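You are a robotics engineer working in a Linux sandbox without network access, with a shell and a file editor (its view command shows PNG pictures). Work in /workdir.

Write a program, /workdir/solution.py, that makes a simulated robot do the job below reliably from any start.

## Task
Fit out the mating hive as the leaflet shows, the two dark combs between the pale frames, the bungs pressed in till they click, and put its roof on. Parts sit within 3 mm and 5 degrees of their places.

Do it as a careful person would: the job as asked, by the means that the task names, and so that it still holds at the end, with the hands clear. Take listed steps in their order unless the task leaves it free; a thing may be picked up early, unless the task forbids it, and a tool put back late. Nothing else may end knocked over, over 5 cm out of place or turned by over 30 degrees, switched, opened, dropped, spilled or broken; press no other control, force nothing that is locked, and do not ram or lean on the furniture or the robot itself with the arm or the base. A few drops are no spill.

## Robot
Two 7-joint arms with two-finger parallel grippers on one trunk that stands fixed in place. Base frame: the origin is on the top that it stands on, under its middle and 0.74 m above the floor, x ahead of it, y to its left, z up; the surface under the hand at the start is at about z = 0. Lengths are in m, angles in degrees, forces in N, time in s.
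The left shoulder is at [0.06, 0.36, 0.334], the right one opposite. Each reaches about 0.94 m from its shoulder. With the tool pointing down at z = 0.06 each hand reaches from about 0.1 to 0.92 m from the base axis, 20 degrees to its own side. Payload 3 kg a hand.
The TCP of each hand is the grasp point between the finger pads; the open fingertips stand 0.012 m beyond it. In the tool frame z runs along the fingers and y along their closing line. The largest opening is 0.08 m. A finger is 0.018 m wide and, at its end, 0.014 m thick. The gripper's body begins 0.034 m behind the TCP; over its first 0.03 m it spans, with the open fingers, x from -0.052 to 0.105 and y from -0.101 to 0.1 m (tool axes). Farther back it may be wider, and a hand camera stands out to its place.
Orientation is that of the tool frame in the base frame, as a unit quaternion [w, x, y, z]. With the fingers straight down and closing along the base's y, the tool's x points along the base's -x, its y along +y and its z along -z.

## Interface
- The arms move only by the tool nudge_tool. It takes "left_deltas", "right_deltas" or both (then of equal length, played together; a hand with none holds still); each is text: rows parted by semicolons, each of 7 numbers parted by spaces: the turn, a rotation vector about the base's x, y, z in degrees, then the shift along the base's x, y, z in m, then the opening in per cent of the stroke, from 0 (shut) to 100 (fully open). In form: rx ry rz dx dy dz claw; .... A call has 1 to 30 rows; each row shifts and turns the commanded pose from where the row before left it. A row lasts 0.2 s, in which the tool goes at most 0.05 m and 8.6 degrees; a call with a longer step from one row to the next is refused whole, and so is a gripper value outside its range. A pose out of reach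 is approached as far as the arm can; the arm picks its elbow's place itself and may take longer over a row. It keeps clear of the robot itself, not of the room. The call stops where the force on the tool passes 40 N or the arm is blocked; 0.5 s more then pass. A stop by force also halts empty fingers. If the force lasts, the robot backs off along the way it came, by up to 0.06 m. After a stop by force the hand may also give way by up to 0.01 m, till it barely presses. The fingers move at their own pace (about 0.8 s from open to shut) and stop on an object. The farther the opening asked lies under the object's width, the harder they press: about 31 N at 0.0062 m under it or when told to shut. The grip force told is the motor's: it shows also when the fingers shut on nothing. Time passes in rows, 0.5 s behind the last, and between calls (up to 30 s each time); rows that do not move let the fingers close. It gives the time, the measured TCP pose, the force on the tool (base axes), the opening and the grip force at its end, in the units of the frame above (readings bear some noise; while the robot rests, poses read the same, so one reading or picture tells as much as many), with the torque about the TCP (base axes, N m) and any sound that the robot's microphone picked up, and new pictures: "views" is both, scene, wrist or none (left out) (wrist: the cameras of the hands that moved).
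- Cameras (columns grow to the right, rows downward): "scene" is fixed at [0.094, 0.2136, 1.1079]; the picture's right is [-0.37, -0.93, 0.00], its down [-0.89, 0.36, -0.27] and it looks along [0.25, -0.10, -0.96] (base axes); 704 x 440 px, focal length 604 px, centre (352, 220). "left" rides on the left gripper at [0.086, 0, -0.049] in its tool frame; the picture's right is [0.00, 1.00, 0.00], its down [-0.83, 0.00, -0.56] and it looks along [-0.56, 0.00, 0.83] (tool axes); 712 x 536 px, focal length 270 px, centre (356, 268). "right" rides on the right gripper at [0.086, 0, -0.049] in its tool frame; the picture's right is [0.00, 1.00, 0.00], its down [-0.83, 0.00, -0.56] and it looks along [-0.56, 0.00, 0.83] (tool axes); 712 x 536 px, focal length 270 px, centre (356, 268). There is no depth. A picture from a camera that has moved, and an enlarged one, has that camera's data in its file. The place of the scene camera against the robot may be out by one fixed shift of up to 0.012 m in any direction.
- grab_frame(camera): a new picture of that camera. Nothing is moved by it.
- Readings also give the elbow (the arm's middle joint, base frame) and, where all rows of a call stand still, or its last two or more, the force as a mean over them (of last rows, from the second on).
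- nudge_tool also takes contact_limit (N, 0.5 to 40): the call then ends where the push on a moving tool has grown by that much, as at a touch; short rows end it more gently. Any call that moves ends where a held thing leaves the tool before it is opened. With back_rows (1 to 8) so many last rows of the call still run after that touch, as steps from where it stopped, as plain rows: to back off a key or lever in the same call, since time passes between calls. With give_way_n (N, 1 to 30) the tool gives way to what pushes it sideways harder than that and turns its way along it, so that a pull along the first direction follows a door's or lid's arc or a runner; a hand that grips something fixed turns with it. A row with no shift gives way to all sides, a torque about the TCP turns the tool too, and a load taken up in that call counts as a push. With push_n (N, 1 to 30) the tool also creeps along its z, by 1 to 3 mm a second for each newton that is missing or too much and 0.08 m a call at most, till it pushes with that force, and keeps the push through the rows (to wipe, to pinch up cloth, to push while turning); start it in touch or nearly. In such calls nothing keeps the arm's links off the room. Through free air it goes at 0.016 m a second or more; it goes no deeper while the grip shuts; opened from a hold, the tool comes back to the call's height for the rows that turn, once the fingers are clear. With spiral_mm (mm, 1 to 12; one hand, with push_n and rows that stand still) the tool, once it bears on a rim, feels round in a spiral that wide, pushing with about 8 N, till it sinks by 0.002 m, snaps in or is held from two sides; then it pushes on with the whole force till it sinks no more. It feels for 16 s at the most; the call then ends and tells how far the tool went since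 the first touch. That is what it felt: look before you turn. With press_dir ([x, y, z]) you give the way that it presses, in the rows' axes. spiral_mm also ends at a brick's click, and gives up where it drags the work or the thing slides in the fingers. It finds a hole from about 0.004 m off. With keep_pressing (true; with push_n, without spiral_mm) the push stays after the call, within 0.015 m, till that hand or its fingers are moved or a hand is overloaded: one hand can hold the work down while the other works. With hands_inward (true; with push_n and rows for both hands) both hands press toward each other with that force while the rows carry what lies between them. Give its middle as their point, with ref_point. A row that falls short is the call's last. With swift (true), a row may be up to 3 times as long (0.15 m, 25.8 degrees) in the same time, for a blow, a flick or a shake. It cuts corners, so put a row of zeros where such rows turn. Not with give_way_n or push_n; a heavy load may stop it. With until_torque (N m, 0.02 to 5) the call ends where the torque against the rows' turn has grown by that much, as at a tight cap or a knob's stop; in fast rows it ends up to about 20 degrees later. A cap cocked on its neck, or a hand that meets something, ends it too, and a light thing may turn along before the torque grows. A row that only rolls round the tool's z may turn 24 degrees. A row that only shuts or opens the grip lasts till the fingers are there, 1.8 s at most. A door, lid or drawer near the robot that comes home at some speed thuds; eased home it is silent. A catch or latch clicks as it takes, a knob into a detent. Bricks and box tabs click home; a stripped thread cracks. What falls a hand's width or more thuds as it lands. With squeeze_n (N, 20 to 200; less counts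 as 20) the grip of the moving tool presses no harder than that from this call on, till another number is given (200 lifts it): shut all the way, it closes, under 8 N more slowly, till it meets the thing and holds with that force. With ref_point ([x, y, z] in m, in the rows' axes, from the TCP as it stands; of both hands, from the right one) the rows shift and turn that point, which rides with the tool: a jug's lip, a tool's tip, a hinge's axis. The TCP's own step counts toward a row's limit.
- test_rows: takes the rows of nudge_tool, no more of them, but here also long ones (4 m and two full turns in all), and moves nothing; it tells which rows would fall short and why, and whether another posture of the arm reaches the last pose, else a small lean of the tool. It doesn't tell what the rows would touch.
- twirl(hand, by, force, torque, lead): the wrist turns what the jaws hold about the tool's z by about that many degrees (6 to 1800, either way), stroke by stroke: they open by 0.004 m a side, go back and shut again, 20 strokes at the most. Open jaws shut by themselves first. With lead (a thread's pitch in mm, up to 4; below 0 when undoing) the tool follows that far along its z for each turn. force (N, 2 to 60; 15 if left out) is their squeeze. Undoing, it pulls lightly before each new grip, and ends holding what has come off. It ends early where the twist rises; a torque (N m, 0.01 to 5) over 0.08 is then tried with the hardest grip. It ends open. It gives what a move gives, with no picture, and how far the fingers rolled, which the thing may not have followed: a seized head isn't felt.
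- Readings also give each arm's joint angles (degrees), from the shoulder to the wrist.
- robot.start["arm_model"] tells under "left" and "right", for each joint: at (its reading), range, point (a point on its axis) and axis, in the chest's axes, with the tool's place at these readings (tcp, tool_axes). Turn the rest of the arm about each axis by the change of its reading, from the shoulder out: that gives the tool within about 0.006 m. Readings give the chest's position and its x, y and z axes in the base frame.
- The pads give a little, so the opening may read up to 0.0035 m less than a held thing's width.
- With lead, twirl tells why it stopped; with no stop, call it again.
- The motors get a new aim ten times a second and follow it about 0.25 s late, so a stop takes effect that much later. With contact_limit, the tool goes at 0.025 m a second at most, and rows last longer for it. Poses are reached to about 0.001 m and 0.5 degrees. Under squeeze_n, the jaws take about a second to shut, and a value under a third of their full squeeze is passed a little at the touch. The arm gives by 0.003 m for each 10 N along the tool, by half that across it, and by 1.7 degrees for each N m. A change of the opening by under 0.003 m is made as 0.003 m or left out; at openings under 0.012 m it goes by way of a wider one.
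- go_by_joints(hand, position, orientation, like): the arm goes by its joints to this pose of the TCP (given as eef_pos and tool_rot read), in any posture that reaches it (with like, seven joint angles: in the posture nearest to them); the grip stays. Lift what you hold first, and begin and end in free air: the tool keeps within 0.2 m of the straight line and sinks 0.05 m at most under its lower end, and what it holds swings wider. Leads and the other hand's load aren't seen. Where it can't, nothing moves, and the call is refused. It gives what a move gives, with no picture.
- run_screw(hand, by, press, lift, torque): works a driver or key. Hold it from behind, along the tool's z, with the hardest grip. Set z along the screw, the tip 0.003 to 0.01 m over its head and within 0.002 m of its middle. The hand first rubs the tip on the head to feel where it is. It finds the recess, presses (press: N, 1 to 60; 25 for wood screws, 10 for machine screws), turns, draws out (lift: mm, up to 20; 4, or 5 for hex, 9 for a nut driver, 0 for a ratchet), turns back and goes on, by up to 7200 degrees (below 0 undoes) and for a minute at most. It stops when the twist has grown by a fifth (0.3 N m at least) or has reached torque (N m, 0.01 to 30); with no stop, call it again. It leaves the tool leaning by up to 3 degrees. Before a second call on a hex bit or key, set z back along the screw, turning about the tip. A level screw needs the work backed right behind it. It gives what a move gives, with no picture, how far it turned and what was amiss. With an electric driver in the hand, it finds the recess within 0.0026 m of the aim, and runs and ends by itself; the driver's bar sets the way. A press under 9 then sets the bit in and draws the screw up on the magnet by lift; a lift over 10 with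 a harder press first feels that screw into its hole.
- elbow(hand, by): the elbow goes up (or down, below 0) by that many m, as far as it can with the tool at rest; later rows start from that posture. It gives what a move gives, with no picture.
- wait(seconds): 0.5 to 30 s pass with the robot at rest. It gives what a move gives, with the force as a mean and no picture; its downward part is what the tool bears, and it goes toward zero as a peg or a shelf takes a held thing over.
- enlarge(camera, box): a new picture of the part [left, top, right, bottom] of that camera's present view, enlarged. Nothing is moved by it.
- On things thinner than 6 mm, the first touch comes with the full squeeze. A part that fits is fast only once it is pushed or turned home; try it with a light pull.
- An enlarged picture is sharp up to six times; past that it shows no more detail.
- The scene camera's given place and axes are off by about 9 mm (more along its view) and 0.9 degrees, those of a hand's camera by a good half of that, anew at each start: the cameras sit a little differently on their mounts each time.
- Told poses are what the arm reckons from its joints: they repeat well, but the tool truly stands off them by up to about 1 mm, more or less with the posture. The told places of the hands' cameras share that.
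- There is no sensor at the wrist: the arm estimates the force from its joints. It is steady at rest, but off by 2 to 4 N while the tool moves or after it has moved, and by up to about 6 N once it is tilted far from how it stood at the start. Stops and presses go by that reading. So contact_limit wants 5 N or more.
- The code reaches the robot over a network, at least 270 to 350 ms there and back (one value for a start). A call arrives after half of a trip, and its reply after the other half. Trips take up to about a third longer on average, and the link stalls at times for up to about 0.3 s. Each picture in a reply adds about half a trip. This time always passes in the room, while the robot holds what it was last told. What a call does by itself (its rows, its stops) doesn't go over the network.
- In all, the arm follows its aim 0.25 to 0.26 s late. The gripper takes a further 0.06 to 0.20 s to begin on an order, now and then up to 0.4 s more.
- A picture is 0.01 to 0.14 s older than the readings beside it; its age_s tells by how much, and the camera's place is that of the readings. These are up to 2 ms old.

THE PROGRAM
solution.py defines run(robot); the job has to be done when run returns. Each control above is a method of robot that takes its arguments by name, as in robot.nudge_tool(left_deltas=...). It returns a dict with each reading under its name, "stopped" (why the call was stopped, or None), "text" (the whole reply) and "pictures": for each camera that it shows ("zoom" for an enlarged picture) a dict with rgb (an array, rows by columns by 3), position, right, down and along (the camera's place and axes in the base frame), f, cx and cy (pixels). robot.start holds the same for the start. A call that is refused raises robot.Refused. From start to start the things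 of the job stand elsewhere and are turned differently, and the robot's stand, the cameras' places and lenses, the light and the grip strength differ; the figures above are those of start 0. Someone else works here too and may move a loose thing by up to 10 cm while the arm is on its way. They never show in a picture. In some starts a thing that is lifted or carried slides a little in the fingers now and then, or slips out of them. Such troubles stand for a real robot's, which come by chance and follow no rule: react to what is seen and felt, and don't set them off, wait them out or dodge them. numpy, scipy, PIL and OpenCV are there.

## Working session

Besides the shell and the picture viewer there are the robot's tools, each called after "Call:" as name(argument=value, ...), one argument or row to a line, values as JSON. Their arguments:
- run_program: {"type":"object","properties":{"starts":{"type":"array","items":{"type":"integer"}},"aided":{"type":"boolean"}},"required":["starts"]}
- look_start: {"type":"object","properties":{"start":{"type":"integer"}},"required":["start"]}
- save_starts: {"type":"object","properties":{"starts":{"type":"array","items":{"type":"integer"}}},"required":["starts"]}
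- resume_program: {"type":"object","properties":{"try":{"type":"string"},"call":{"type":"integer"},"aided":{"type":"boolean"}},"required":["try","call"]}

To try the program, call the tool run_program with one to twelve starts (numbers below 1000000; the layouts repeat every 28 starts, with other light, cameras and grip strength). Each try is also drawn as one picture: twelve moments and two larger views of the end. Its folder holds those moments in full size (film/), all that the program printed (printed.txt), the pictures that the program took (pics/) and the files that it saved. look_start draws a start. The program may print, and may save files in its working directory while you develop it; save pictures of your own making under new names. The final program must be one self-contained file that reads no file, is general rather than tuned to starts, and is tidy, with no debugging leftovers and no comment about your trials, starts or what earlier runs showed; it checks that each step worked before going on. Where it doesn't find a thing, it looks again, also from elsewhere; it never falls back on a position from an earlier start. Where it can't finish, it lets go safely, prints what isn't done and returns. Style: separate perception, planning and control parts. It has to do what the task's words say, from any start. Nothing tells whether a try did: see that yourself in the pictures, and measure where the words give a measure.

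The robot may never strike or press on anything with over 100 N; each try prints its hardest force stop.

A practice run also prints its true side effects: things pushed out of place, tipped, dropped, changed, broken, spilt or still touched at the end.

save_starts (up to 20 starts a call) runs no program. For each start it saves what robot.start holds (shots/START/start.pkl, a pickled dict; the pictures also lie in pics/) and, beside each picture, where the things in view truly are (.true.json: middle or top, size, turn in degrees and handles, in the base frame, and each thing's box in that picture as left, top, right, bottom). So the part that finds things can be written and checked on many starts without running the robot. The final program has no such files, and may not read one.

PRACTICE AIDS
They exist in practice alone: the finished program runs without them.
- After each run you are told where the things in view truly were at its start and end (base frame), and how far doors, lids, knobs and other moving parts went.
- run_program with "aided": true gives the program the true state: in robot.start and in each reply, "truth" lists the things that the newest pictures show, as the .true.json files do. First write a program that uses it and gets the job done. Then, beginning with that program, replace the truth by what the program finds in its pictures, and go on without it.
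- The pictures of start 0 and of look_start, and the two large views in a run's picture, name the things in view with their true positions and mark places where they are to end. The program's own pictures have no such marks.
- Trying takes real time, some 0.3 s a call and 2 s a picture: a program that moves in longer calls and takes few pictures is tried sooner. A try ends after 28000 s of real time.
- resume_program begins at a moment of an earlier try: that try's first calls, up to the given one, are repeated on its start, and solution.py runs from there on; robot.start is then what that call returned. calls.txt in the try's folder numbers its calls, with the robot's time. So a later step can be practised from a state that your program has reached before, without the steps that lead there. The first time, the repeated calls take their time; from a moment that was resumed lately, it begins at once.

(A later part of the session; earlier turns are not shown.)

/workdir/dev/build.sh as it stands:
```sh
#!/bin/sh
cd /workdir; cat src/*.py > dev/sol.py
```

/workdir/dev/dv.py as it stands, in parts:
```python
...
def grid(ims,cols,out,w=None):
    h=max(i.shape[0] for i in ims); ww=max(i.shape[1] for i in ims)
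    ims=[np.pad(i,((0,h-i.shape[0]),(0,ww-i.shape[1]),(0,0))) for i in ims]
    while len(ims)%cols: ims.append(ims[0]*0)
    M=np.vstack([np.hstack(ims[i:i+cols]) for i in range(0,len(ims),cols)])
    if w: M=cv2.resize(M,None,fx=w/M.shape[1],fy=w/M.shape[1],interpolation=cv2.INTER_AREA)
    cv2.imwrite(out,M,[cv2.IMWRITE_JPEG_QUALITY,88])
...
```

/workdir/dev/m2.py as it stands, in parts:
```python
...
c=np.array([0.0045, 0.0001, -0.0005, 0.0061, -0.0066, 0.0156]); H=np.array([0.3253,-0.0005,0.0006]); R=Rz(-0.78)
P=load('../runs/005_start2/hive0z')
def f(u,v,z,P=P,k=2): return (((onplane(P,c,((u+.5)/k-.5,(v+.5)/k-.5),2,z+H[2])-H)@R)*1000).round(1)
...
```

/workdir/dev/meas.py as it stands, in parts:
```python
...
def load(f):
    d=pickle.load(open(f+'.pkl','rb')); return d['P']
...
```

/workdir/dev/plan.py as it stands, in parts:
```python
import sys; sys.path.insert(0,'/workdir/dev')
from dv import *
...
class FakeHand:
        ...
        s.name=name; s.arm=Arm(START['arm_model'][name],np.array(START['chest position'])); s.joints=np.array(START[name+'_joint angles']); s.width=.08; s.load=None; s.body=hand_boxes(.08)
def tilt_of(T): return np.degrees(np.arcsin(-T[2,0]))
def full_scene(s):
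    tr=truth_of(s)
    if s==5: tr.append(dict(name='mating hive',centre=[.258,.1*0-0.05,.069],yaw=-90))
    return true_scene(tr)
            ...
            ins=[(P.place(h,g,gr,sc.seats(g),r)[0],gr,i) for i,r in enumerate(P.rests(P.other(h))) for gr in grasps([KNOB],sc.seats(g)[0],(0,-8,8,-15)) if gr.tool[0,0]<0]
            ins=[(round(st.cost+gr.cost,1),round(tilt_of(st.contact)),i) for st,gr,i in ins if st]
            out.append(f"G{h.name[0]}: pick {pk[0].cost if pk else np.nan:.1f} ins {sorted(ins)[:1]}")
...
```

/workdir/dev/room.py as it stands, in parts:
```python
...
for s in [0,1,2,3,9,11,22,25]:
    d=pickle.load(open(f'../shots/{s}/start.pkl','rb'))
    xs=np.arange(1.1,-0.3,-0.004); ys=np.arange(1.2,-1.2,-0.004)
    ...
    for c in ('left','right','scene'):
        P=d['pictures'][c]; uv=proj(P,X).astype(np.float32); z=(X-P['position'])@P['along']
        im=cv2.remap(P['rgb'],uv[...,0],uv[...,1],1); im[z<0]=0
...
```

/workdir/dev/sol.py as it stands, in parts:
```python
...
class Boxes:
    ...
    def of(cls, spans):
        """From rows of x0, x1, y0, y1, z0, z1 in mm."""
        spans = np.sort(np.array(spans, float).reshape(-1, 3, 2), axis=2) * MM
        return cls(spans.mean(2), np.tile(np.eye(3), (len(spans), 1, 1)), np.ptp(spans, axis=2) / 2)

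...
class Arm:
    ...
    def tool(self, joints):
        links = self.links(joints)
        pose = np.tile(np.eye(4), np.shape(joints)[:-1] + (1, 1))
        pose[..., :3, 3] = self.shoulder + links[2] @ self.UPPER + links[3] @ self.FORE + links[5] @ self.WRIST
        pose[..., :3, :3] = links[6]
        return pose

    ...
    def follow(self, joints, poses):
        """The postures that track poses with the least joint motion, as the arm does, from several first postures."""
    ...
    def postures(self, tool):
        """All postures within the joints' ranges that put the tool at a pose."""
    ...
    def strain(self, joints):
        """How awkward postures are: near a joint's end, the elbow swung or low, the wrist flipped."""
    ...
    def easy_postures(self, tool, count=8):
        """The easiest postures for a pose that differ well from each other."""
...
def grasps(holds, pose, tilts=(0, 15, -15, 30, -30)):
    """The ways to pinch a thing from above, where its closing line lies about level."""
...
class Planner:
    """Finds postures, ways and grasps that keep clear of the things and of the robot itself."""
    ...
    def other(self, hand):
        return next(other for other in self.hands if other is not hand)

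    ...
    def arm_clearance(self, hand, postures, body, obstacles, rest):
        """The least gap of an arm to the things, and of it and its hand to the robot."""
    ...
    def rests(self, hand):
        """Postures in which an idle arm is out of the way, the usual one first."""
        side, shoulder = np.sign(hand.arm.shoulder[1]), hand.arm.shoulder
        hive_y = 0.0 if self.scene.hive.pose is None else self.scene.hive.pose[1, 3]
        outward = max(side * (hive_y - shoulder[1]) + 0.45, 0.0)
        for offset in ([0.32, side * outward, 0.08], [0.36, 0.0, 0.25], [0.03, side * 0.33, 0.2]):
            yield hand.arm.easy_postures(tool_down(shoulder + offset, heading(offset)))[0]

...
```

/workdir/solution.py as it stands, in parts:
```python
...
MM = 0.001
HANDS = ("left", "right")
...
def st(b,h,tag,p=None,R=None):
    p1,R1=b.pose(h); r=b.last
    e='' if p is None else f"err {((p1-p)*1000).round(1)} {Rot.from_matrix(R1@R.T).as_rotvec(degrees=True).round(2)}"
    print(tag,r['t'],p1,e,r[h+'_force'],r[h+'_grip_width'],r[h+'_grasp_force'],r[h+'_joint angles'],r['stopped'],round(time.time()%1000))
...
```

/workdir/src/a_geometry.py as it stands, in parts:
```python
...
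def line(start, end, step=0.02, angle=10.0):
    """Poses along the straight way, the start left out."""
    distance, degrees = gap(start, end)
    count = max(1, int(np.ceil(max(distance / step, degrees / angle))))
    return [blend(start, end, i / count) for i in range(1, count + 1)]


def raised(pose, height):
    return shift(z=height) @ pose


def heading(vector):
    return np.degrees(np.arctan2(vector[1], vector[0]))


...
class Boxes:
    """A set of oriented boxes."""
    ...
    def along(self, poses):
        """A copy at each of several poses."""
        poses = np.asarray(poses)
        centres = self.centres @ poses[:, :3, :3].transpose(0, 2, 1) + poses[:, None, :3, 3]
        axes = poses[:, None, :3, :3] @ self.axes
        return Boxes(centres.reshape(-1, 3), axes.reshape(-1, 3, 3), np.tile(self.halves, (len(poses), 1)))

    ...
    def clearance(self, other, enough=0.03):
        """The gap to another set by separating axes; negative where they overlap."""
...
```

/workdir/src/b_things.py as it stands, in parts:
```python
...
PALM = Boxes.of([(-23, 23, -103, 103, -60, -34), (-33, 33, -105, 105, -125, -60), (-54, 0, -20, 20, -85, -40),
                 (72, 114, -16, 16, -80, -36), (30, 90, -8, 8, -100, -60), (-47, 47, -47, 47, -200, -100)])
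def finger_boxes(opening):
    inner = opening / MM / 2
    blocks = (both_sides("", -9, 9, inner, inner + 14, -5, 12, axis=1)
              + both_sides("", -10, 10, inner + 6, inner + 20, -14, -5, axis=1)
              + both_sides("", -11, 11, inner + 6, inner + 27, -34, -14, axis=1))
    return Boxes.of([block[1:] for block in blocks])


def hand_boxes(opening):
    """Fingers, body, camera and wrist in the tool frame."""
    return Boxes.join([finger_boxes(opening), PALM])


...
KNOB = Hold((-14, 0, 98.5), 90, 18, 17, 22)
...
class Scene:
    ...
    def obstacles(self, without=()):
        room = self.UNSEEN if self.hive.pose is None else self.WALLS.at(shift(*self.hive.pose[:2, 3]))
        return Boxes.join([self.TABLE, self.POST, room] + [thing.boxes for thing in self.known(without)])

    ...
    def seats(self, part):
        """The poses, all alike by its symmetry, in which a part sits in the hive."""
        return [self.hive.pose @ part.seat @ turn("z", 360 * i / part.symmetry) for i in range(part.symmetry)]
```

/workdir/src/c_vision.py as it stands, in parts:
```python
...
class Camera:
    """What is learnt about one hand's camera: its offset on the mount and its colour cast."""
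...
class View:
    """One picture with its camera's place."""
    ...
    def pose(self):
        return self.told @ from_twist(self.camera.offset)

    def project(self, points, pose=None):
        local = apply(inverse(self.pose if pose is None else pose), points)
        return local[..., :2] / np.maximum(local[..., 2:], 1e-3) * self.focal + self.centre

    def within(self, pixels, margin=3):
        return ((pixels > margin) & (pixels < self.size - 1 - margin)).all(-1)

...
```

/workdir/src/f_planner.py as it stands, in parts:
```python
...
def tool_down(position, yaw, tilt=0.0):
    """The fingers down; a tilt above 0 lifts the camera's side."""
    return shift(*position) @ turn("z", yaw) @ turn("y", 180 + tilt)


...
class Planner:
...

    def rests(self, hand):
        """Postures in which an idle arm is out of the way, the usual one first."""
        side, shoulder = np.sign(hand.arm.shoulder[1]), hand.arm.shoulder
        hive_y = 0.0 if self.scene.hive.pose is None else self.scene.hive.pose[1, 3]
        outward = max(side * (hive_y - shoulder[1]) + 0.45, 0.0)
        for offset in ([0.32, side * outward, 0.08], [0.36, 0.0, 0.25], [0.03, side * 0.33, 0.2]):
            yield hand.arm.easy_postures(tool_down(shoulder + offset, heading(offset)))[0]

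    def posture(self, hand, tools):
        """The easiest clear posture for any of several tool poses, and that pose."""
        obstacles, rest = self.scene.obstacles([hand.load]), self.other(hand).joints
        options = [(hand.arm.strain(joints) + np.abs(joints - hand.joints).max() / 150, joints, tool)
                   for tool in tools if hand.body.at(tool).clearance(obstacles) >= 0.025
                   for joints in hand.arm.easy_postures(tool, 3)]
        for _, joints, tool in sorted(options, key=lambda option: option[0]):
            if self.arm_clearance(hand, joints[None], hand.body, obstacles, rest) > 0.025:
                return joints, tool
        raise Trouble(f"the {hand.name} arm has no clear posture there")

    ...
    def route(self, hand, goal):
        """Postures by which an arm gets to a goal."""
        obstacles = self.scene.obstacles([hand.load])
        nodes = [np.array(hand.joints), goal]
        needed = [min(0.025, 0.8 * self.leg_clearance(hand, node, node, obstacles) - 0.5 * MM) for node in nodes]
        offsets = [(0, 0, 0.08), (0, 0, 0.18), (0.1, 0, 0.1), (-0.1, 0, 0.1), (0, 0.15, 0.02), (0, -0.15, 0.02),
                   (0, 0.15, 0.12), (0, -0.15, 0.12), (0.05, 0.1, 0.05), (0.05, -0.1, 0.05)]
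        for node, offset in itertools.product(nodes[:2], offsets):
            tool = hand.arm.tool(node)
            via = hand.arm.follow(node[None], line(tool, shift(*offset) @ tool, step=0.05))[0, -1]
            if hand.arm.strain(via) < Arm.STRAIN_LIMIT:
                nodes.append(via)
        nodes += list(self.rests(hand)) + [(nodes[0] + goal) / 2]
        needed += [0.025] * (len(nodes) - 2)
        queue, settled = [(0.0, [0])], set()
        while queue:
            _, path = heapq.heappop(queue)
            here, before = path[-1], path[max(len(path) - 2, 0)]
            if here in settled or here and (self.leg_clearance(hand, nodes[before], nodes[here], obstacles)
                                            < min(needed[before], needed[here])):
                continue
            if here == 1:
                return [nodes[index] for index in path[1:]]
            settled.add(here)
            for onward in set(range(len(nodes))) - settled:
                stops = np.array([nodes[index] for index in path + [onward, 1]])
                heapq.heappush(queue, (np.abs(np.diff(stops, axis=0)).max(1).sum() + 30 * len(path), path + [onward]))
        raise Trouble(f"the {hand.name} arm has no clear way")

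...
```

```bash
cd /workdir && sed -i 's/np.arcsin(-T\[2,0\])/np.arcsin(T[2,0])/; s/(round(st.cost+gr.cost,1),/(round(float(st.cost+gr.cost),1),/' dev/plan.py && export OMP_NUM_THREADS=1 OPENBLAS_NUM_THREADS=1; (python3 dev/plan.py $(seq 0 13) > /tmp/p1 &  python3 dev/plan.py $(seq 14 27) > /tmp/p2; wait); cat /tmp/p1 /tmp/p2 | sed 's/ t0//g; s/ | /|/g; s/pick //g'
```

```text
0 3s Gl: nan ins [(6.4, 0, 0)]|Gr: nan ins [(2.7, 0, 0)]|excl l 1.0 t-0|feed r 1.6 t-0|comb l 1.5 t-0|comb l 1.9 t15|fram l 1.4 t-0|fram l 2.1 t15|boar l 2.4 t15|bung l 5.0 t15|bung l 1.9 t15|roof r 0.7 t-0
1 4s Gl: 1.5 ins []|Gr: 5.1 ins [(2.4, 0, 0)]|excl l 2.0 t15|feed r 7.5 t15|comb l 2.3 t15|comb l 3.3 t15|fram l 2.0 t15|fram l 3.5 t30|boar r 2.1 t15|bung l 3.7 t30|bung l 3.1 t30|roof r 0.7 t-0
2 4s Gl: 2.1 ins [(2.3, 0, 0)]|Gr: nan ins [(2.3, 0, 0)]|excl l 0.9 t-0|feed l 1.6 t-0|comb l 0.9 t-0|comb l 1.6 t-0|fram l 1.4 t-0|fram l 1.5 t-0|boar l 2.3 t15|bung r 1.9 t15|bung l 2.2 t15|roof r 1.0 t-0
3 5s Gl: 2.7 ins [(2.4, 0, 0)]|Gr: 2.7 ins []|excl l 0.9 t-0|feed l 3.5 t-0|comb l 0.9 t-0|comb l 1.2 t-0|fram l 1.4 t-0|fram l 1.3 t-0|boar r 8.1 t30|bung l 1.6 t15|bung r 1.6 t15|roof r 2.0 t15
4 4s Gl: 3.5 ins [(2.7, 0, 0)]|Gr: 3.6 ins [(6.4, 0, 0)]|excl l 1.0 t-0|feed l 6.8 t15|comb l 1.0 t-0|comb l 1.2 t-0|fram l 1.3 t-0|fram l 1.3 t-0|boar NONE|bung l 2.2 t15|bung r 1.7 t15|roof r 1.1 t-0
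5 6s Gl: 1.1 ins []|Gr: 1.3 ins []|excl l 1.0 t-0|feed NONE|comb l 0.9 t-0|comb l 1.3 t-0|fram l 1.3 t-0|fram l 1.5 t-0|boar NONE|bung r 1.9 t15|bung r 1.3 t-0|roof l 2.3 t15
6 4s Gl: nan ins [(2.4, 0, 0)]|Gr: nan ins []|excl l 0.9 t-0|feed l 2.7 t-0|comb l 0.9 t-0|comb l 1.2 t-0|fram l 1.3 t-0|fram l 1.3 t-0|boar r 3.0 t30|bung l 1.6 t15|bung r 1.7 t-0|roof r 2.0 t15
7 5s Gl: 3.3 ins [(2.4, 0, 0)]|Gr: 2.1 ins []|excl l 0.9 t-0|feed r 7.4 t15|comb l 0.9 t-0|comb l 1.2 t-0|fram l 1.3 t-0|fram l 1.3 t-0|boar NONE|bung l 1.7 t15|bung l 1.7 t15|roof r 2.0 t15
8 4s Gl: nan ins [(6.5, 0, 0)]|Gr: nan ins [(2.7, 0, 0)]|excl l 1.0 t-0|feed r 3.4 t-0|comb l 1.5 t-0|comb l 1.9 t15|fram l 1.5 t-0|fram l 2.2 t15|boar l 1.3 t15|bung l 4.2 t30|bung l 10.3 t30|roof r 0.8 t-0
9 5s Gl: nan ins []|Gr: nan ins []|excl l 1.6 t-0|feed l 2.3 t-0|comb l 0.9 t-0|comb l 1.3 t-0|fram l 2.1 t-15|fram l 1.3 t-0|boar NONE|bung l 3.0 t15|bung l 1.6 t15|roof r 5.2 t30
10 7s Gl: 4.5 ins []|Gr: 2.4 ins []|excl l 1.6 t-0|feed l 2.8 t-0|comb l 0.9 t-0|comb l 1.3 t-0|fram l 2.1 t-15|fram l 1.3 t-0|boar r 5.9 t30|bung l 2.9 t15|bung l 1.6 t15|roof r 5.2 t30
11 4s Gl: 8.5 ins [(6.5, 0, 0)]|Gr: nan ins [(2.7, 0, 0)]|excl l 1.0 t-0|feed r 2.6 t-0|comb l 1.5 t-0|comb l 1.9 t15|fram l 1.4 t-0|fram l 2.2 t15|boar l 1.7 t15|bung l 1.9 t15|bung l 1.8 t15|roof r 0.9 t-0
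12 4s Gl: 3.4 ins [(5.2, -8, 1)]|Gr: 1.1 ins []|excl l 1.2 t-0|feed l 3.1 t-0|comb l 0.9 t-0|comb l 1.2 t-0|fram l 1.3 t-0|fram l 1.3 t-0|boar r 3.6 t30|bung l 2.0 t15|bung l 1.6 t15|roof r 3.2 t30
13 6s Gl: 3.4 ins [(2.7, 0, 0)]|Gr: 5.1 ins [(6.4, 0, 0)]|excl l 0.9 t-0|feed l 4.8 t-15|comb l 0.9 t-0|comb l 1.2 t-0|fram l 1.3 t-0|fram l 1.3 t-0|boar NONE|bung l 2.6 t-0|bung r 1.6 t15|roof r 1.1 t-0
14 4s excl l 1.0 t-0|feed NONE|comb l 1.0 t-0|comb l 1.3 t-0|fram l 1.3 t-0|fram l 1.5 t-0|boar NONE|bung r 2.4 t15|bung l 4.7 t30|roof r 1.4 t15
15 8s Gl: 1.1 ins []|Gr: 1.6 ins []|excl l 1.6 t-0|feed l 3.9 t-15|comb l 1.0 t-0|comb l 1.2 t-0|fram l 2.2 t-15|fram l 1.3 t-0|boar r 6.4 t30|bung l 2.9 t15|bung l 2.0 t15|roof r 5.2 t30
16 4s Gl: nan ins [(2.3, 0, 0)]|Gr: nan ins [(2.3, 0, 0)]|excl l 1.0 t-0|feed l 1.6 t-0|comb l 1.0 t-0|comb l 1.6 t-0|fram l 1.2 t-0|fram l 1.5 t-0|boar NONE|bung l 2.7 t15|bung r 4.5 t-15|roof r 1.1 t-0
17 4s Gl: 2.8 ins [(6.5, 0, 0)]|Gr: nan ins [(2.7, 0, 0)]|excl l 1.0 t-0|feed r 1.6 t-0|comb l 1.5 t-0|comb l 1.9 t15|fram l 1.4 t-0|fram l 2.2 t15|boar l 2.6 t-0|bung l 3.0 t15|bung l 3.0 t15|roof r 0.8 t-0
18 3s Gl: nan ins [(6.4, 0, 0)]|Gr: nan ins [(2.7, 0, 0)]|excl l 1.0 t-0|feed NONE|comb l 1.5 t-0|comb l 1.9 t15|fram l 1.4 t-0|fram l 2.1 t15|boar l 1.0 t-0|bung l 2.2 t15|bung l 3.4 t30|roof r 0.7 t-0
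19 4s Gl: 0.9 ins [(2.3, 0, 0)]|Gr: 0.9 ins [(2.3, 0, 0)]|excl l 1.0 t-0|feed r 6.9 t-0|comb l 1.0 t-0|comb l 1.7 t-0|fram l 1.3 t-0|fram l 1.5 t-0|bung r 3.6 t-0|bung l 2.3 t15|roof r 1.2 t-0
20 4s Gl: 2.1 ins [(2.7, 0, 0)]|Gr: 2.0 ins [(6.4, 0, 0)]|excl l 0.9 t-0|feed r 3.9 t-0|comb l 0.9 t-0|comb l 1.2 t-0|fram l 1.3 t-0|fram l 1.3 t-0|boar r 3.6 t30|bung l 1.6 t15|roof r 1.1 t-0
21 4s Gl: nan ins [(2.3, 0, 0)]|Gr: nan ins [(2.3, 0, 0)]|excl l 1.0 t-0|feed r 1.8 t-0|comb l 0.9 t-0|comb l 1.6 t-0|fram l 1.4 t-0|fram l 1.5 t-0|boar l 2.4 t15|bung r 4.8 t30|bung l 1.9 t15|roof r 1.1 t-0
22 7s Gl: 2.2 ins []|Gr: 2.2 ins []|excl l 1.6 t-0|feed NONE|comb l 0.9 t-0|comb l 1.2 t-0|fram l 2.2 t-15|fram l 1.3 t-0|boar NONE|bung l 2.9 t15|bung l 1.8 t15|roof r 5.2 t30
23 5s Gl: nan ins [(2.4, 0, 0)]|Gr: nan ins []|excl l 0.9 t-0|feed l 2.3 t-0|comb l 0.9 t-0|comb l 1.2 t-0|fram l 1.3 t-0|fram l 1.3 t-0|boar r 5.3 t30|bung l 1.6 t15|bung l 1.7 t15|roof r 2.0 t15
24 5s Gl: 3.2 ins [(2.7, 0, 0)]|Gr: nan ins [(6.4, 0, 0)]|excl l 0.9 t-0|feed l 1.6 t-0|comb l 0.9 t-0|comb l 1.2 t-0|fram l 1.3 t-0|fram l 1.3 t-0|boar r 5.8 t30|bung r 2.4 t15|bung r 2.2 t15|roof r 1.1 t-0
25 4s Gl: 3.8 ins []|Gr: nan ins [(2.4, 0, 0)]|excl l 2.0 t15|feed r 1.9 t-0|comb l 2.2 t15|comb l 3.3 t15|fram l 2.1 t15|fram l 3.5 t30|boar l 2.1 t15|bung l 3.1 t30|bung l 3.1 t30|roof r 0.7 t-0
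26 6s Gl: 1.3 ins []|Gr: 1.1 ins []|excl l 0.9 t-0|feed l 2.4 t-0|comb l 0.9 t-0|comb l 1.2 t-0|fram l 1.3 t-0|fram l 1.3 t-0|boar r 4.6 t30|bung l 1.9 t15|bung r 1.7 t15|roof r 3.2 t30
27 5s Gl: nan ins []|Gr: nan ins []|excl l 1.6 t-0|feed l 4.1 t-0|comb l 0.9 t-0|comb l 1.2 t-0|fram l 2.3 t-15|fram l 1.3 t-0|boar r 9.4 t30|bung r 4.9 t30|bung l 2.4 t-15|roof r 5.2 t30
```

```bash
cd /workdir && cat > dev/why.py <<'E'
from plan import *
def why(P,hand,contact,rise,opening,obst,rest):
    poses=[contact]+line(contact,raised(contact,rise),step=.025)
    f=finger_boxes(opening).along(poses).clearance(obst); p=PALM.along(poses).clearance(obst)
    s=f'f{f*1e3:.0f} p{p*1e3:.0f}'
    if f<0 or p<.002: return s+' X'
    J=hand.arm.postures(contact)
    if not len(J): return s+' noIK'
    J=J[np.argsort(hand.arm.strain(J))][:200:4]
    paths=hand.arm.follow(J,poses); st=hand.arm.strain(paths).max(1); o=np.argsort(st)
    rooms=np.array([P.arm_clearance(hand,paths[i],hand_boxes(opening),obst,rest) for i in o[:25]])
    ok=np.nonzero(rooms>.008)[0]; k=ok[0] if len(ok) else rooms.argmax()
    return s+f' best {st[o[0]]:.1f}/r{rooms[0]*1e3:.0f}; st{st[o[k]]:.1f} r{rooms[k]*1e3:.0f} q{paths[o[k],0].round().astype(int).tolist()}'
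if __name__=='__main__':
    s=int(sys.argv[1]); name=sys.argv[2]; hs=sys.argv[3]
    sc=full_scene(s); hands=[FakeHand(h) for h in HANDS]; P=Planner(sc,hands)
    for p in sc.parts:
        if p.name.startswith(name): break
        p.pose=sc.seats(p)[0]
    for h in hands:
        if h.name[0] not in hs: continue
        R=list(P.rests(P.other(h))); rest=R[0]; ob=sc.obstacles([p])
        if len(sys.argv)>4:
            for i,r in enumerate(R):
              for g in grasps([KNOB],sc.seats(p)[0],(0,-8,8)):
                c=sc.seats(p)[0]@g.tool; print(h.name,i,'cam',g.tool[0,0].round(),round(tilt_of(c)),why(P,h,c,.07,.02,ob,r))
            continue
        for g in grasps(p.holds[:1],p.pose,(0,15,-15,30,-30,45,-45)):
            c=p.pose@g.tool; w=why(P,h,c,.27-c[2,3],g.opening,ob,rest)
            print(h.name[0],f'yaw{heading(-c[:,0]):.0f} t{tilt_of(c):.0f} PICK',w)
            if 'X' in w or 'noIK' in w: continue
            for T in sc.seats(p): c=T@g.tool; print('       place',why(P,h,c,.27-c[2,3],g.hold.width*MM,ob,rest))
E
cd dev; export OMP_NUM_THREADS=1; python3 why.py 22 gate l ins; python3 why.py 4 crown r
```

```text
left 0 cam -1.0 0 f6 p2 best 0.1/r-36; st3.0 r-36 q[36, 42, 46, 109, -42, 47, 105]
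left 0 cam -1.0 -8 f6 p6 best 0.2/r-51; st9.2 r-51 q[-142, -42, -134, 109, -51, 50, 113]
left 0 cam -1.0 8 f1 p1 X
left 0 cam 1.0 0 f6 p2 best 0.0/r-36; st4.0 r-36 q[-144, -42, -134, 109, -42, 47, -75]
left 0 cam 1.0 -8 f1 p1 X
left 0 cam 1.0 8 f6 p6 best 0.0/r-51; st1.2 r-51 q[35, 44, 50, 109, -55, 52, -65]
left 1 cam -1.0 0 f6 p2 best 0.1/r-1; st3.0 r5 q[36, 42, 46, 109, -42, 47, 105]
left 1 cam -1.0 -8 f6 p6 best 0.2/r-23; st13.9 r-23 q[-149, -48, -125, 108, -59, 56, 117]
left 1 cam -1.0 8 f1 p1 X
left 1 cam 1.0 0 f6 p2 best 0.0/r3; st4.0 r5 q[-144, -42, -134, 109, -42, 47, -75]
left 1 cam 1.0 -8 f1 p1 X
left 1 cam 1.0 8 f6 p6 best 0.0/r-23; st3.5 r-23 q[-138, -39, -139, 110, -47, 47, -69]
left 2 cam -1.0 0 f6 p2 best 0.1/r-25; st0.9 r-25 q[52, 35, 29, 111, -25, 41, 95]
left 2 cam -1.0 -8 f6 p6 best 0.2/r-24; st7.3 r-24 q[-127, -34, -151, 111, -36, 43, 105]
left 2 cam -1.0 8 f1 p1 X
left 2 cam 1.0 0 f6 p2 best 0.0/r-25; st4.0 r-25 q[-144, -42, -134, 109, -42, 47, -75]
left 2 cam 1.0 -8 f1 p1 X
left 2 cam 1.0 8 f6 p6 best 0.0/r-24; st0.2 r-24 q[61, 32, 20, 111, -29, 40, -79]
r yaw114 t-0 PICK f9 p30 best 202.7/r5; st630.5 r9 q[-2, 18, 1, 161, 164, -1, 81]
       place f9 p30 best 2.5/r30; st2.5 r30 q[-29, -36, 83, 157, 57, 44, 95]
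       place f9 p30 best 0.2/r30; st0.2 r30 q[47, -8, -3, 161, -1, 27, -45]
r yaw114 t15 PICK f9 p30 best 122.6/r-20; st125.6 r-5 q[-114, -26, 141, 165, 162, 5, 113]
       place f9 p30 best 1.7/r30; st1.7 r30 q[3, -13, 47, 163, 55, 23, 89]
       place f9 p30 best 0.0/r30; st0.0 r30 q[42, -4, 6, 153, -14, 43, -31]
r yaw114 t-15 PICK f9 p28 best 282.0/r18; st282.0 r18 q[-32, 25, -3, 157, -140, -14, -9]
       place f9 p16 best 2.3/r30; st2.3 r30 q[130, -31, -85, 150, -50, 59, -185]
       place f9 p16 best 0.9/r30; st0.9 r30 q[18, -11, 31, 164, 49, 20, -87]
r yaw114 t30 PICK f9 p29 best 90.6/r-23; st266.2 r-17 q[-96, -38, 129, 163, -161, 2, 85]
       place f9 p30 best 1.6/r30; st1.6 r30 q[26, -10, 20, 163, 83, 24, 59]
       place f12 p30 best 0.0/r30; st0.0 r30 q[50, 2, 1, 145, -21, 59, -23]
r yaw114 t-30 PICK f9 p-2 X
r yaw114 t45 PICK f9 p14 best 75.6/r-49; st351.0 r-47 q[-80, -55, 149, 157, 163, -9, -203]
       place f12 p20 best 3.2/r30; st3.2 r30 q[-30, -24, 69, 165, 105, 55, 41]
       place f9 p14 best 0.1/r30; st0.1 r30 q[57, 11, -1, 136, -24, 74, -19]
r yaw114 t-45 PICK f9 p-31 X
r yaw-66 t-0 PICK f9 p30 best 203.1/r4; st203.1 r4 q[-30, 17, 3, 165, -142, 2, -179]
       place f9 p30 best 0.2/r30; st0.2 r30 q[47, -8, -3, 161, -1, 27, -45]
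       place f9 p30 best 2.5/r30; st2.5 r30 q[-29, -36, 83, 157, 57, 44, 95]
r yaw-66 t15 PICK f9 p30 best 282.2/r-20; st283.8 r18 q[-35, 25, 1, 156, -147, -14, -181]
       place f9 p30 best 0.0/r30; st0.0 r30 q[42, -4, 6, 153, -14, 43, -31]
       place f9 p30 best 1.7/r30; st1.7 r30 q[3, -13, 47, 163, 55, 23, 89]
r yaw-66 t-15 PICK f9 p28 best 117.3/r-5; st196.0 r-5 q[80, 30, -41, 168, 144, 9, -37]
       place f9 p16 best 0.9/r30; st0.9 r30 q[18, -11, 31, 164, 49, 20, -87]
       place f9 p16 best 2.3/r30; st2.3 r30 q[130, -31, -85, 150, -50, 59, -185]
r yaw-66 t30 PICK f9 p30 best 18.0/r-4; st71.6 r28 q[144, -9, -160, 173, 48, 26, 1]
       place f12 p30 best 0.0/r30; st0.0 r30 q[50, 2, 1, 145, -21, 59, -23]
       place f9 p30 best 1.6/r30; st1.6 r30 q[26, -10, 20, 163, 83, 24, 59]
r yaw-66 t-30 PICK f9 p-2 X
r yaw-66 t45 PICK f9 p14 best 3.3/r14; st3.3 r14 q[-125, -50, 115, 161, 75, 85, -23]
       place f9 p14 best 0.1/r30; st0.1 r30 q[57, 11, -1, 136, -24, 74, -19]
       place f12 p20 best 3.2/r30; st3.2 r30 q[-30, -24, 69, 165, 105, 55, 41]
r yaw-66 t-45 PICK f9 p-31 X
```

```bash
cd /workdir && python3 - <<'E'
p='src/f_planner.py'; s=open(p).read()
i=s.index('    def rests(self, hand):'); j=s.index('    def posture(self, hand, tools):')
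s=s[:i]+'''    def rest(self, hand, work=None):
        """A posture in which an idle arm is out of the way; with work, its shoulder turns its slim side there."""
        side, shoulder = np.sign(hand.arm.shoulder[1]), hand.arm.shoulder
        hive_y = 0.0 if self.scene.hive.pose is None else self.scene.hive.pose[1, 3]
        outward = max(side * (hive_y - shoulder[1]) + 0.45, 0.0)
        if work is None:
            offset = [0.32, side * outward, 0.08]
            return hand.arm.easy_postures(tool_down(shoulder + offset, heading(offset)))[0]
        offset = [0.15, side * max(outward, 0.15), 0.25]
        joints = hand.arm.postures(tool_down(shoulder + offset, heading(offset)))
        facing = hand.arm.signs[0] * joints[:, 0] - 0.7 * heading(work[:3, 3] - shoulder)
        return joints[(hand.arm.strain(joints) + np.abs(facing) / 3).argmin()]

'''+s[j:]
s=s.replace("nodes += list(self.rests(hand)) + [(nodes[0] + goal) / 2]","nodes += [self.rest(hand), (nodes[0] + goal) / 2]")
open(p,'w').write(s)
E
sh dev/build.sh; cd dev; python3 - <<'E'
from why import *
def test(s,name,hs,gate=False,tilts=(0,15,-15,30,-30,45)):
    sc=full_scene(s); hands=[FakeHand(h) for h in HANDS]; P=Planner(sc,hands)
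    for p in sc.parts:
        if p.name.startswith(name): break
        p.pose=sc.seats(p)[0]
    ob=sc.obstacles([p]); print('==',s,name,p.pose[:2,3] if p.pose is not None else '')
    for h in hands:
        if h.name[0] not in hs: continue
        o=P.other(h)
        if gate:
            for g in grasps([KNOB],sc.seats(p)[0],(0,-8,)):
                c=sc.seats(p)[0]@g.tool; r=P.rest(o,c)
                if g.tool[0,0]<0: print(r.round(),round(tilt_of(c)),why(P,h,c,.07,.02,ob,r))
            continue
        for g in grasps(p.holds[:1],p.pose,tilts):
            c=p.pose@g.tool; w=min((why(P,h,c,.27-c[2,3],g.opening,ob,r) for r in (P.rest(o,c),)),key=len)
            if 'X' in w or 'noIK' in w: continue
            print(h.name[0],f'yaw{heading(-c[:,0]):.0f} t{tilt_of(c):.0f}',w[:70])
for s in (22,26,5): test(s,'gate','l',True)
for s in (4,14): test(s,'crown','l',tilts=(0,15,30))
for s in (5,14,18,22): test(s,'feeder','lr',tilts=(0,15,30))
E
```

```text
== 22 gate [0.6507 0.0613]
[ 30. -64. -40. 105. -43. 123.  49.] 0 f6 p2 best 0.1/r17; st0.1 r17 q[83, 31, -4, 111, 3, 38, 77]
[ 30. -64. -40. 105. -43. 123.  49.] -8 f6 p6 best 0.2/r-20; st13.9 r7 q[-149, -48, -125, 108, -59, 56, 117]
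== 26 gate [ 0.5004 -0.1486]
[ 36. -70. -34. 110. -42. 128.  57.] 0 f6 p2 best 0.1/r-4; st0.3 r9 q[61, 25, 17, 122, -13, 34, 87]
[ 36. -70. -34. 110. -42. 128.  57.] -8 f6 p6 best 0.2/r-26; st3.9 r19 q[43, 30, 37, 121, -41, 40, 109]
== 5 gate [ 0.5006 -0.0518]
[ 48. -76. -22. 120. -29. 131.  67.] 0 f6 p2 best 0.1/r-9; st5.6 r30 q[-6, 29, 72, 147, -53, 35, 111]
[ 48. -76. -22. 120. -29. 131.  67.] -8 f6 p6 best 0.5/r-15; st0.5 r-15 q[99, 7, -24, 152, -15, 20, 89]
== 4 crown [ 0.241 -0.388]
l yaw114 t-0 f9 p30 best 3.3/r-23; st8.6 r-0 q[-129, -78, -131, 57, -54, 65, -151]
l yaw114 t15 f9 p30 best 1.8/r-39; st7.4 r-5 q[-127, -65, -149, 76, -49, 37, -143]
l yaw114 t30 f9 p29 best 2.9/r-19; st12.3 r-17 q[-123, -61, -159, 83, -68, 17, -121
l yaw-66 t-0 f9 p30 best 3.2/r-23; st8.5 r3 q[48, 82, 58, 56, -65, 69, 31]
== 14 crown [ 0.239 -0.385]
l yaw-92 t-0 f9 p12 best 3.0/r-24; st5.3 r-5 q[54, 73, 39, 60, -44, 61, 1]
l yaw88 t-0 f9 p12 best 4.3/r-17; st5.5 r-5 q[54, 73, 39, 60, -44, 61, -179]
l yaw88 t15 f9 p11 best 2.8/r-7; st8.2 r-6 q[-126, -63, -152, 78, -35, 32, -179]
l yaw88 t30 f9 p10 best 4.0/r-24; st12.5 r-16 q[66, 58, 12, 90, 5, 5, -207]
== 5 feeder [0.11  0.121]
l yaw156 t15 f29 p2 best 79.9/r1; st83.4 r14 q[-9, -20, 90, 160, -150, -14, 29]
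l yaw156 t30 f29 p2 best 50.0/r-34; st53.3 r-2 q[8, -35, 86, 165, -137, -10, 31]
l yaw-24 t-0 f29 p2 best 191.8/r19; st191.8 r19 q[-50, -12, 119, 155, -150, -22, -1
l yaw-24 t15 f29 p12 best 7.1/r-22; st11.0 r30 q[-47, 70, 85, 171, -76, 68, 93]
l yaw-24 t30 f29 p9 best 2.0/r10; st2.0 r10 q[7, -15, 66, 167, 45, 53, 7]
r yaw156 t15 f29 p2 best 0.1/r-77; st6.8 r-35 q[-11, -77, 100, 131, 72, 68, -111]
r yaw156 t30 f29 p2 best 0.1/r-89; st14.0 r-5 q[-7, -93, 98, 126, 68, 76, -105]
r yaw-24 t-0 f29 p2 best 2.2/r-89; st4.4 r-61 q[77, 15, 7, 141, -4, 25, 111]
r yaw-24 t15 f29 p12 best 0.4/r-45; st2927.3 r-7 q[-161, -28, -124, 142, -23, 21, 1
r yaw-24 t30 f29 p9 best 0.4/r-2; st1.8 r15 q[18, 28, 58, 143, 20, 18, 77]
== 14 feeder [0.45  0.041]
== 18 feeder [0.491 0.155]
== 22 feeder [ 0.159 -0.005]
l yaw127 t-0 f30 p15 best 0.5/r-21; st2.4 r30 q[-9, 17, 75, 157, -44, 24, -127]
l yaw-53 t-0 f30 p15 best 0.4/r-15; st2.4 r30 q[-9, 17, 75, 157, -44, 24, 53]
l yaw-53 t15 f30 p25 best 0.0/r-3; st2.0 r19 q[-1, 19, 69, 150, -21, 40, 35]
l yaw-53 t30 f30 p29 best 0.0/r17; st0.0 r17 q[66, 13, 5, 140, 10, 57, 11]
r yaw127 t-0 f30 p15 best 0.6/r-7; st2.5 r30 q[-12, 14, 77, 159, -39, 22, -25]
r yaw-53 t-0 f30 p15 best 2.0/r-53; st4.2 r30 q[-23, 56, 83, 154, -80, 57, -181]
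r yaw-53 t15 f30 p25 best 1.8/r-28; st7.5 r30 q[-27, 41, 76, 159, -76, 26, -189]
r yaw-53 t30 f30 p29 best 2.3/r5; st9.3 r30 q[-20, 30, 85, 167, 37, -4, 77]
```

```bash
cd /workdir && cat > /tmp/post.py <<'E'
import sys; sys.path.insert(0,'/workdir/dev')
from dv import *
ims=[]
def draw(P):
    v=View(P,Camera(),Boxes.of([])); im=P['rgb'][...,::-1].copy()
    for z in np.arange(0,1.01,.1):
        u=v.project(np.array([0,0,z]))
        if v.within(u): cv2.circle(im,tuple(int(a) for a in u),2,(0,0,255),-1); cv2.putText(im,f'{z:.1f}',(int(u[0])+4,int(u[1])),0,.35,(0,255,255))
    return im,sum(v.within(v.project(np.array([0,0,z]))) for z in (0,.1,.2,.3,.4,.5))
L=[draw(pickle.load(open(f'shots/{s}/start.pkl','rb'))['pictures']['scene']) for s in range(28)]
L=sorted(L,key=lambda a:-a[1])[:4]
ims=[l[0] for l in L]+[draw(pickle.load(open(f'runs/{f}.pkl','rb'))['P'])[0] for f in ('005_start2/hand0','005_start2/hive0')]
grid(ims,3,'dev/a.jpg',1700)
E
python3 /tmp/post.py
```

```text
(no output)
```

View /workdir/dev/a.jpg

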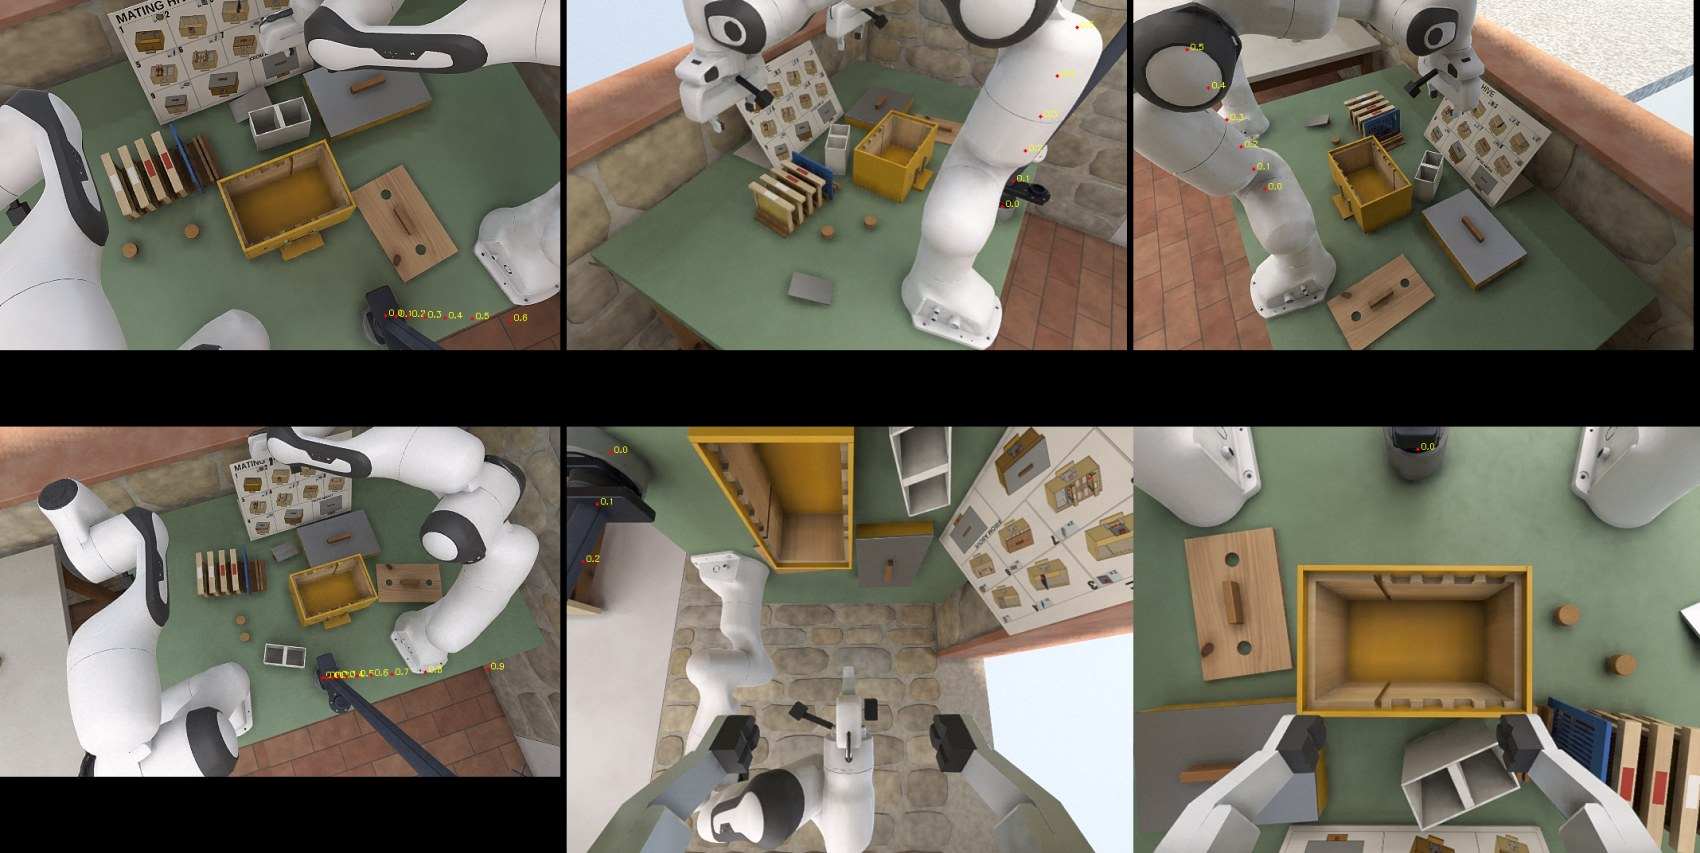

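```bash
cd /workdir && cat >> /tmp/post.py <<'E'
S=[pickle.load(open(f'shots/{s}/start.pkl','rb'))['pictures']['scene'] for s in range(28)]
o=sorted(range(28),key=lambda s:-draw(S[s])[1])[:4]
k=712/566.7
def hit(P,u,v):
    d=P['along']+np.array(P['right'])*(u-P['cx'])/P['f']+np.array(P['down'])*(v-P['cy'])/P['f']; p=np.array(P['position']); return (p-d*p[1]/d[1]).round(3)
print(o,hit(S[o[3]],445*k,(768-427)*k),hit(S[o[3]],380*k,(715-427)*k),hit(S[o[3]],322*k,(656-427)*k))
print(hit(S[o[1]],(1115-566.7)*k,60*k),hit(S[o[1]],(1080-566.7)*k,115*k))
P=pickle.load(open('runs/005_start2/hand0.pkl','rb'))['P']; print(hit(P,(655-566.7)*k,(515-427)*k),hit(P,(648-566.7)*k,(468-427)*k),hit(P,(606-566.7)*k,(525-427)*k))
E
python3 /tmp/post.py
```

```text
[0, 2, 3, 5] [-0.108  0.     0.749] [-0.068  0.     0.562] [0.071 0.    0.15 ]
[-0.082  0.     0.454] [-0.071  0.     0.328]
[0.093 0.    0.119] [0.067 0.    0.03 ] [0.02  0.    0.137]
```

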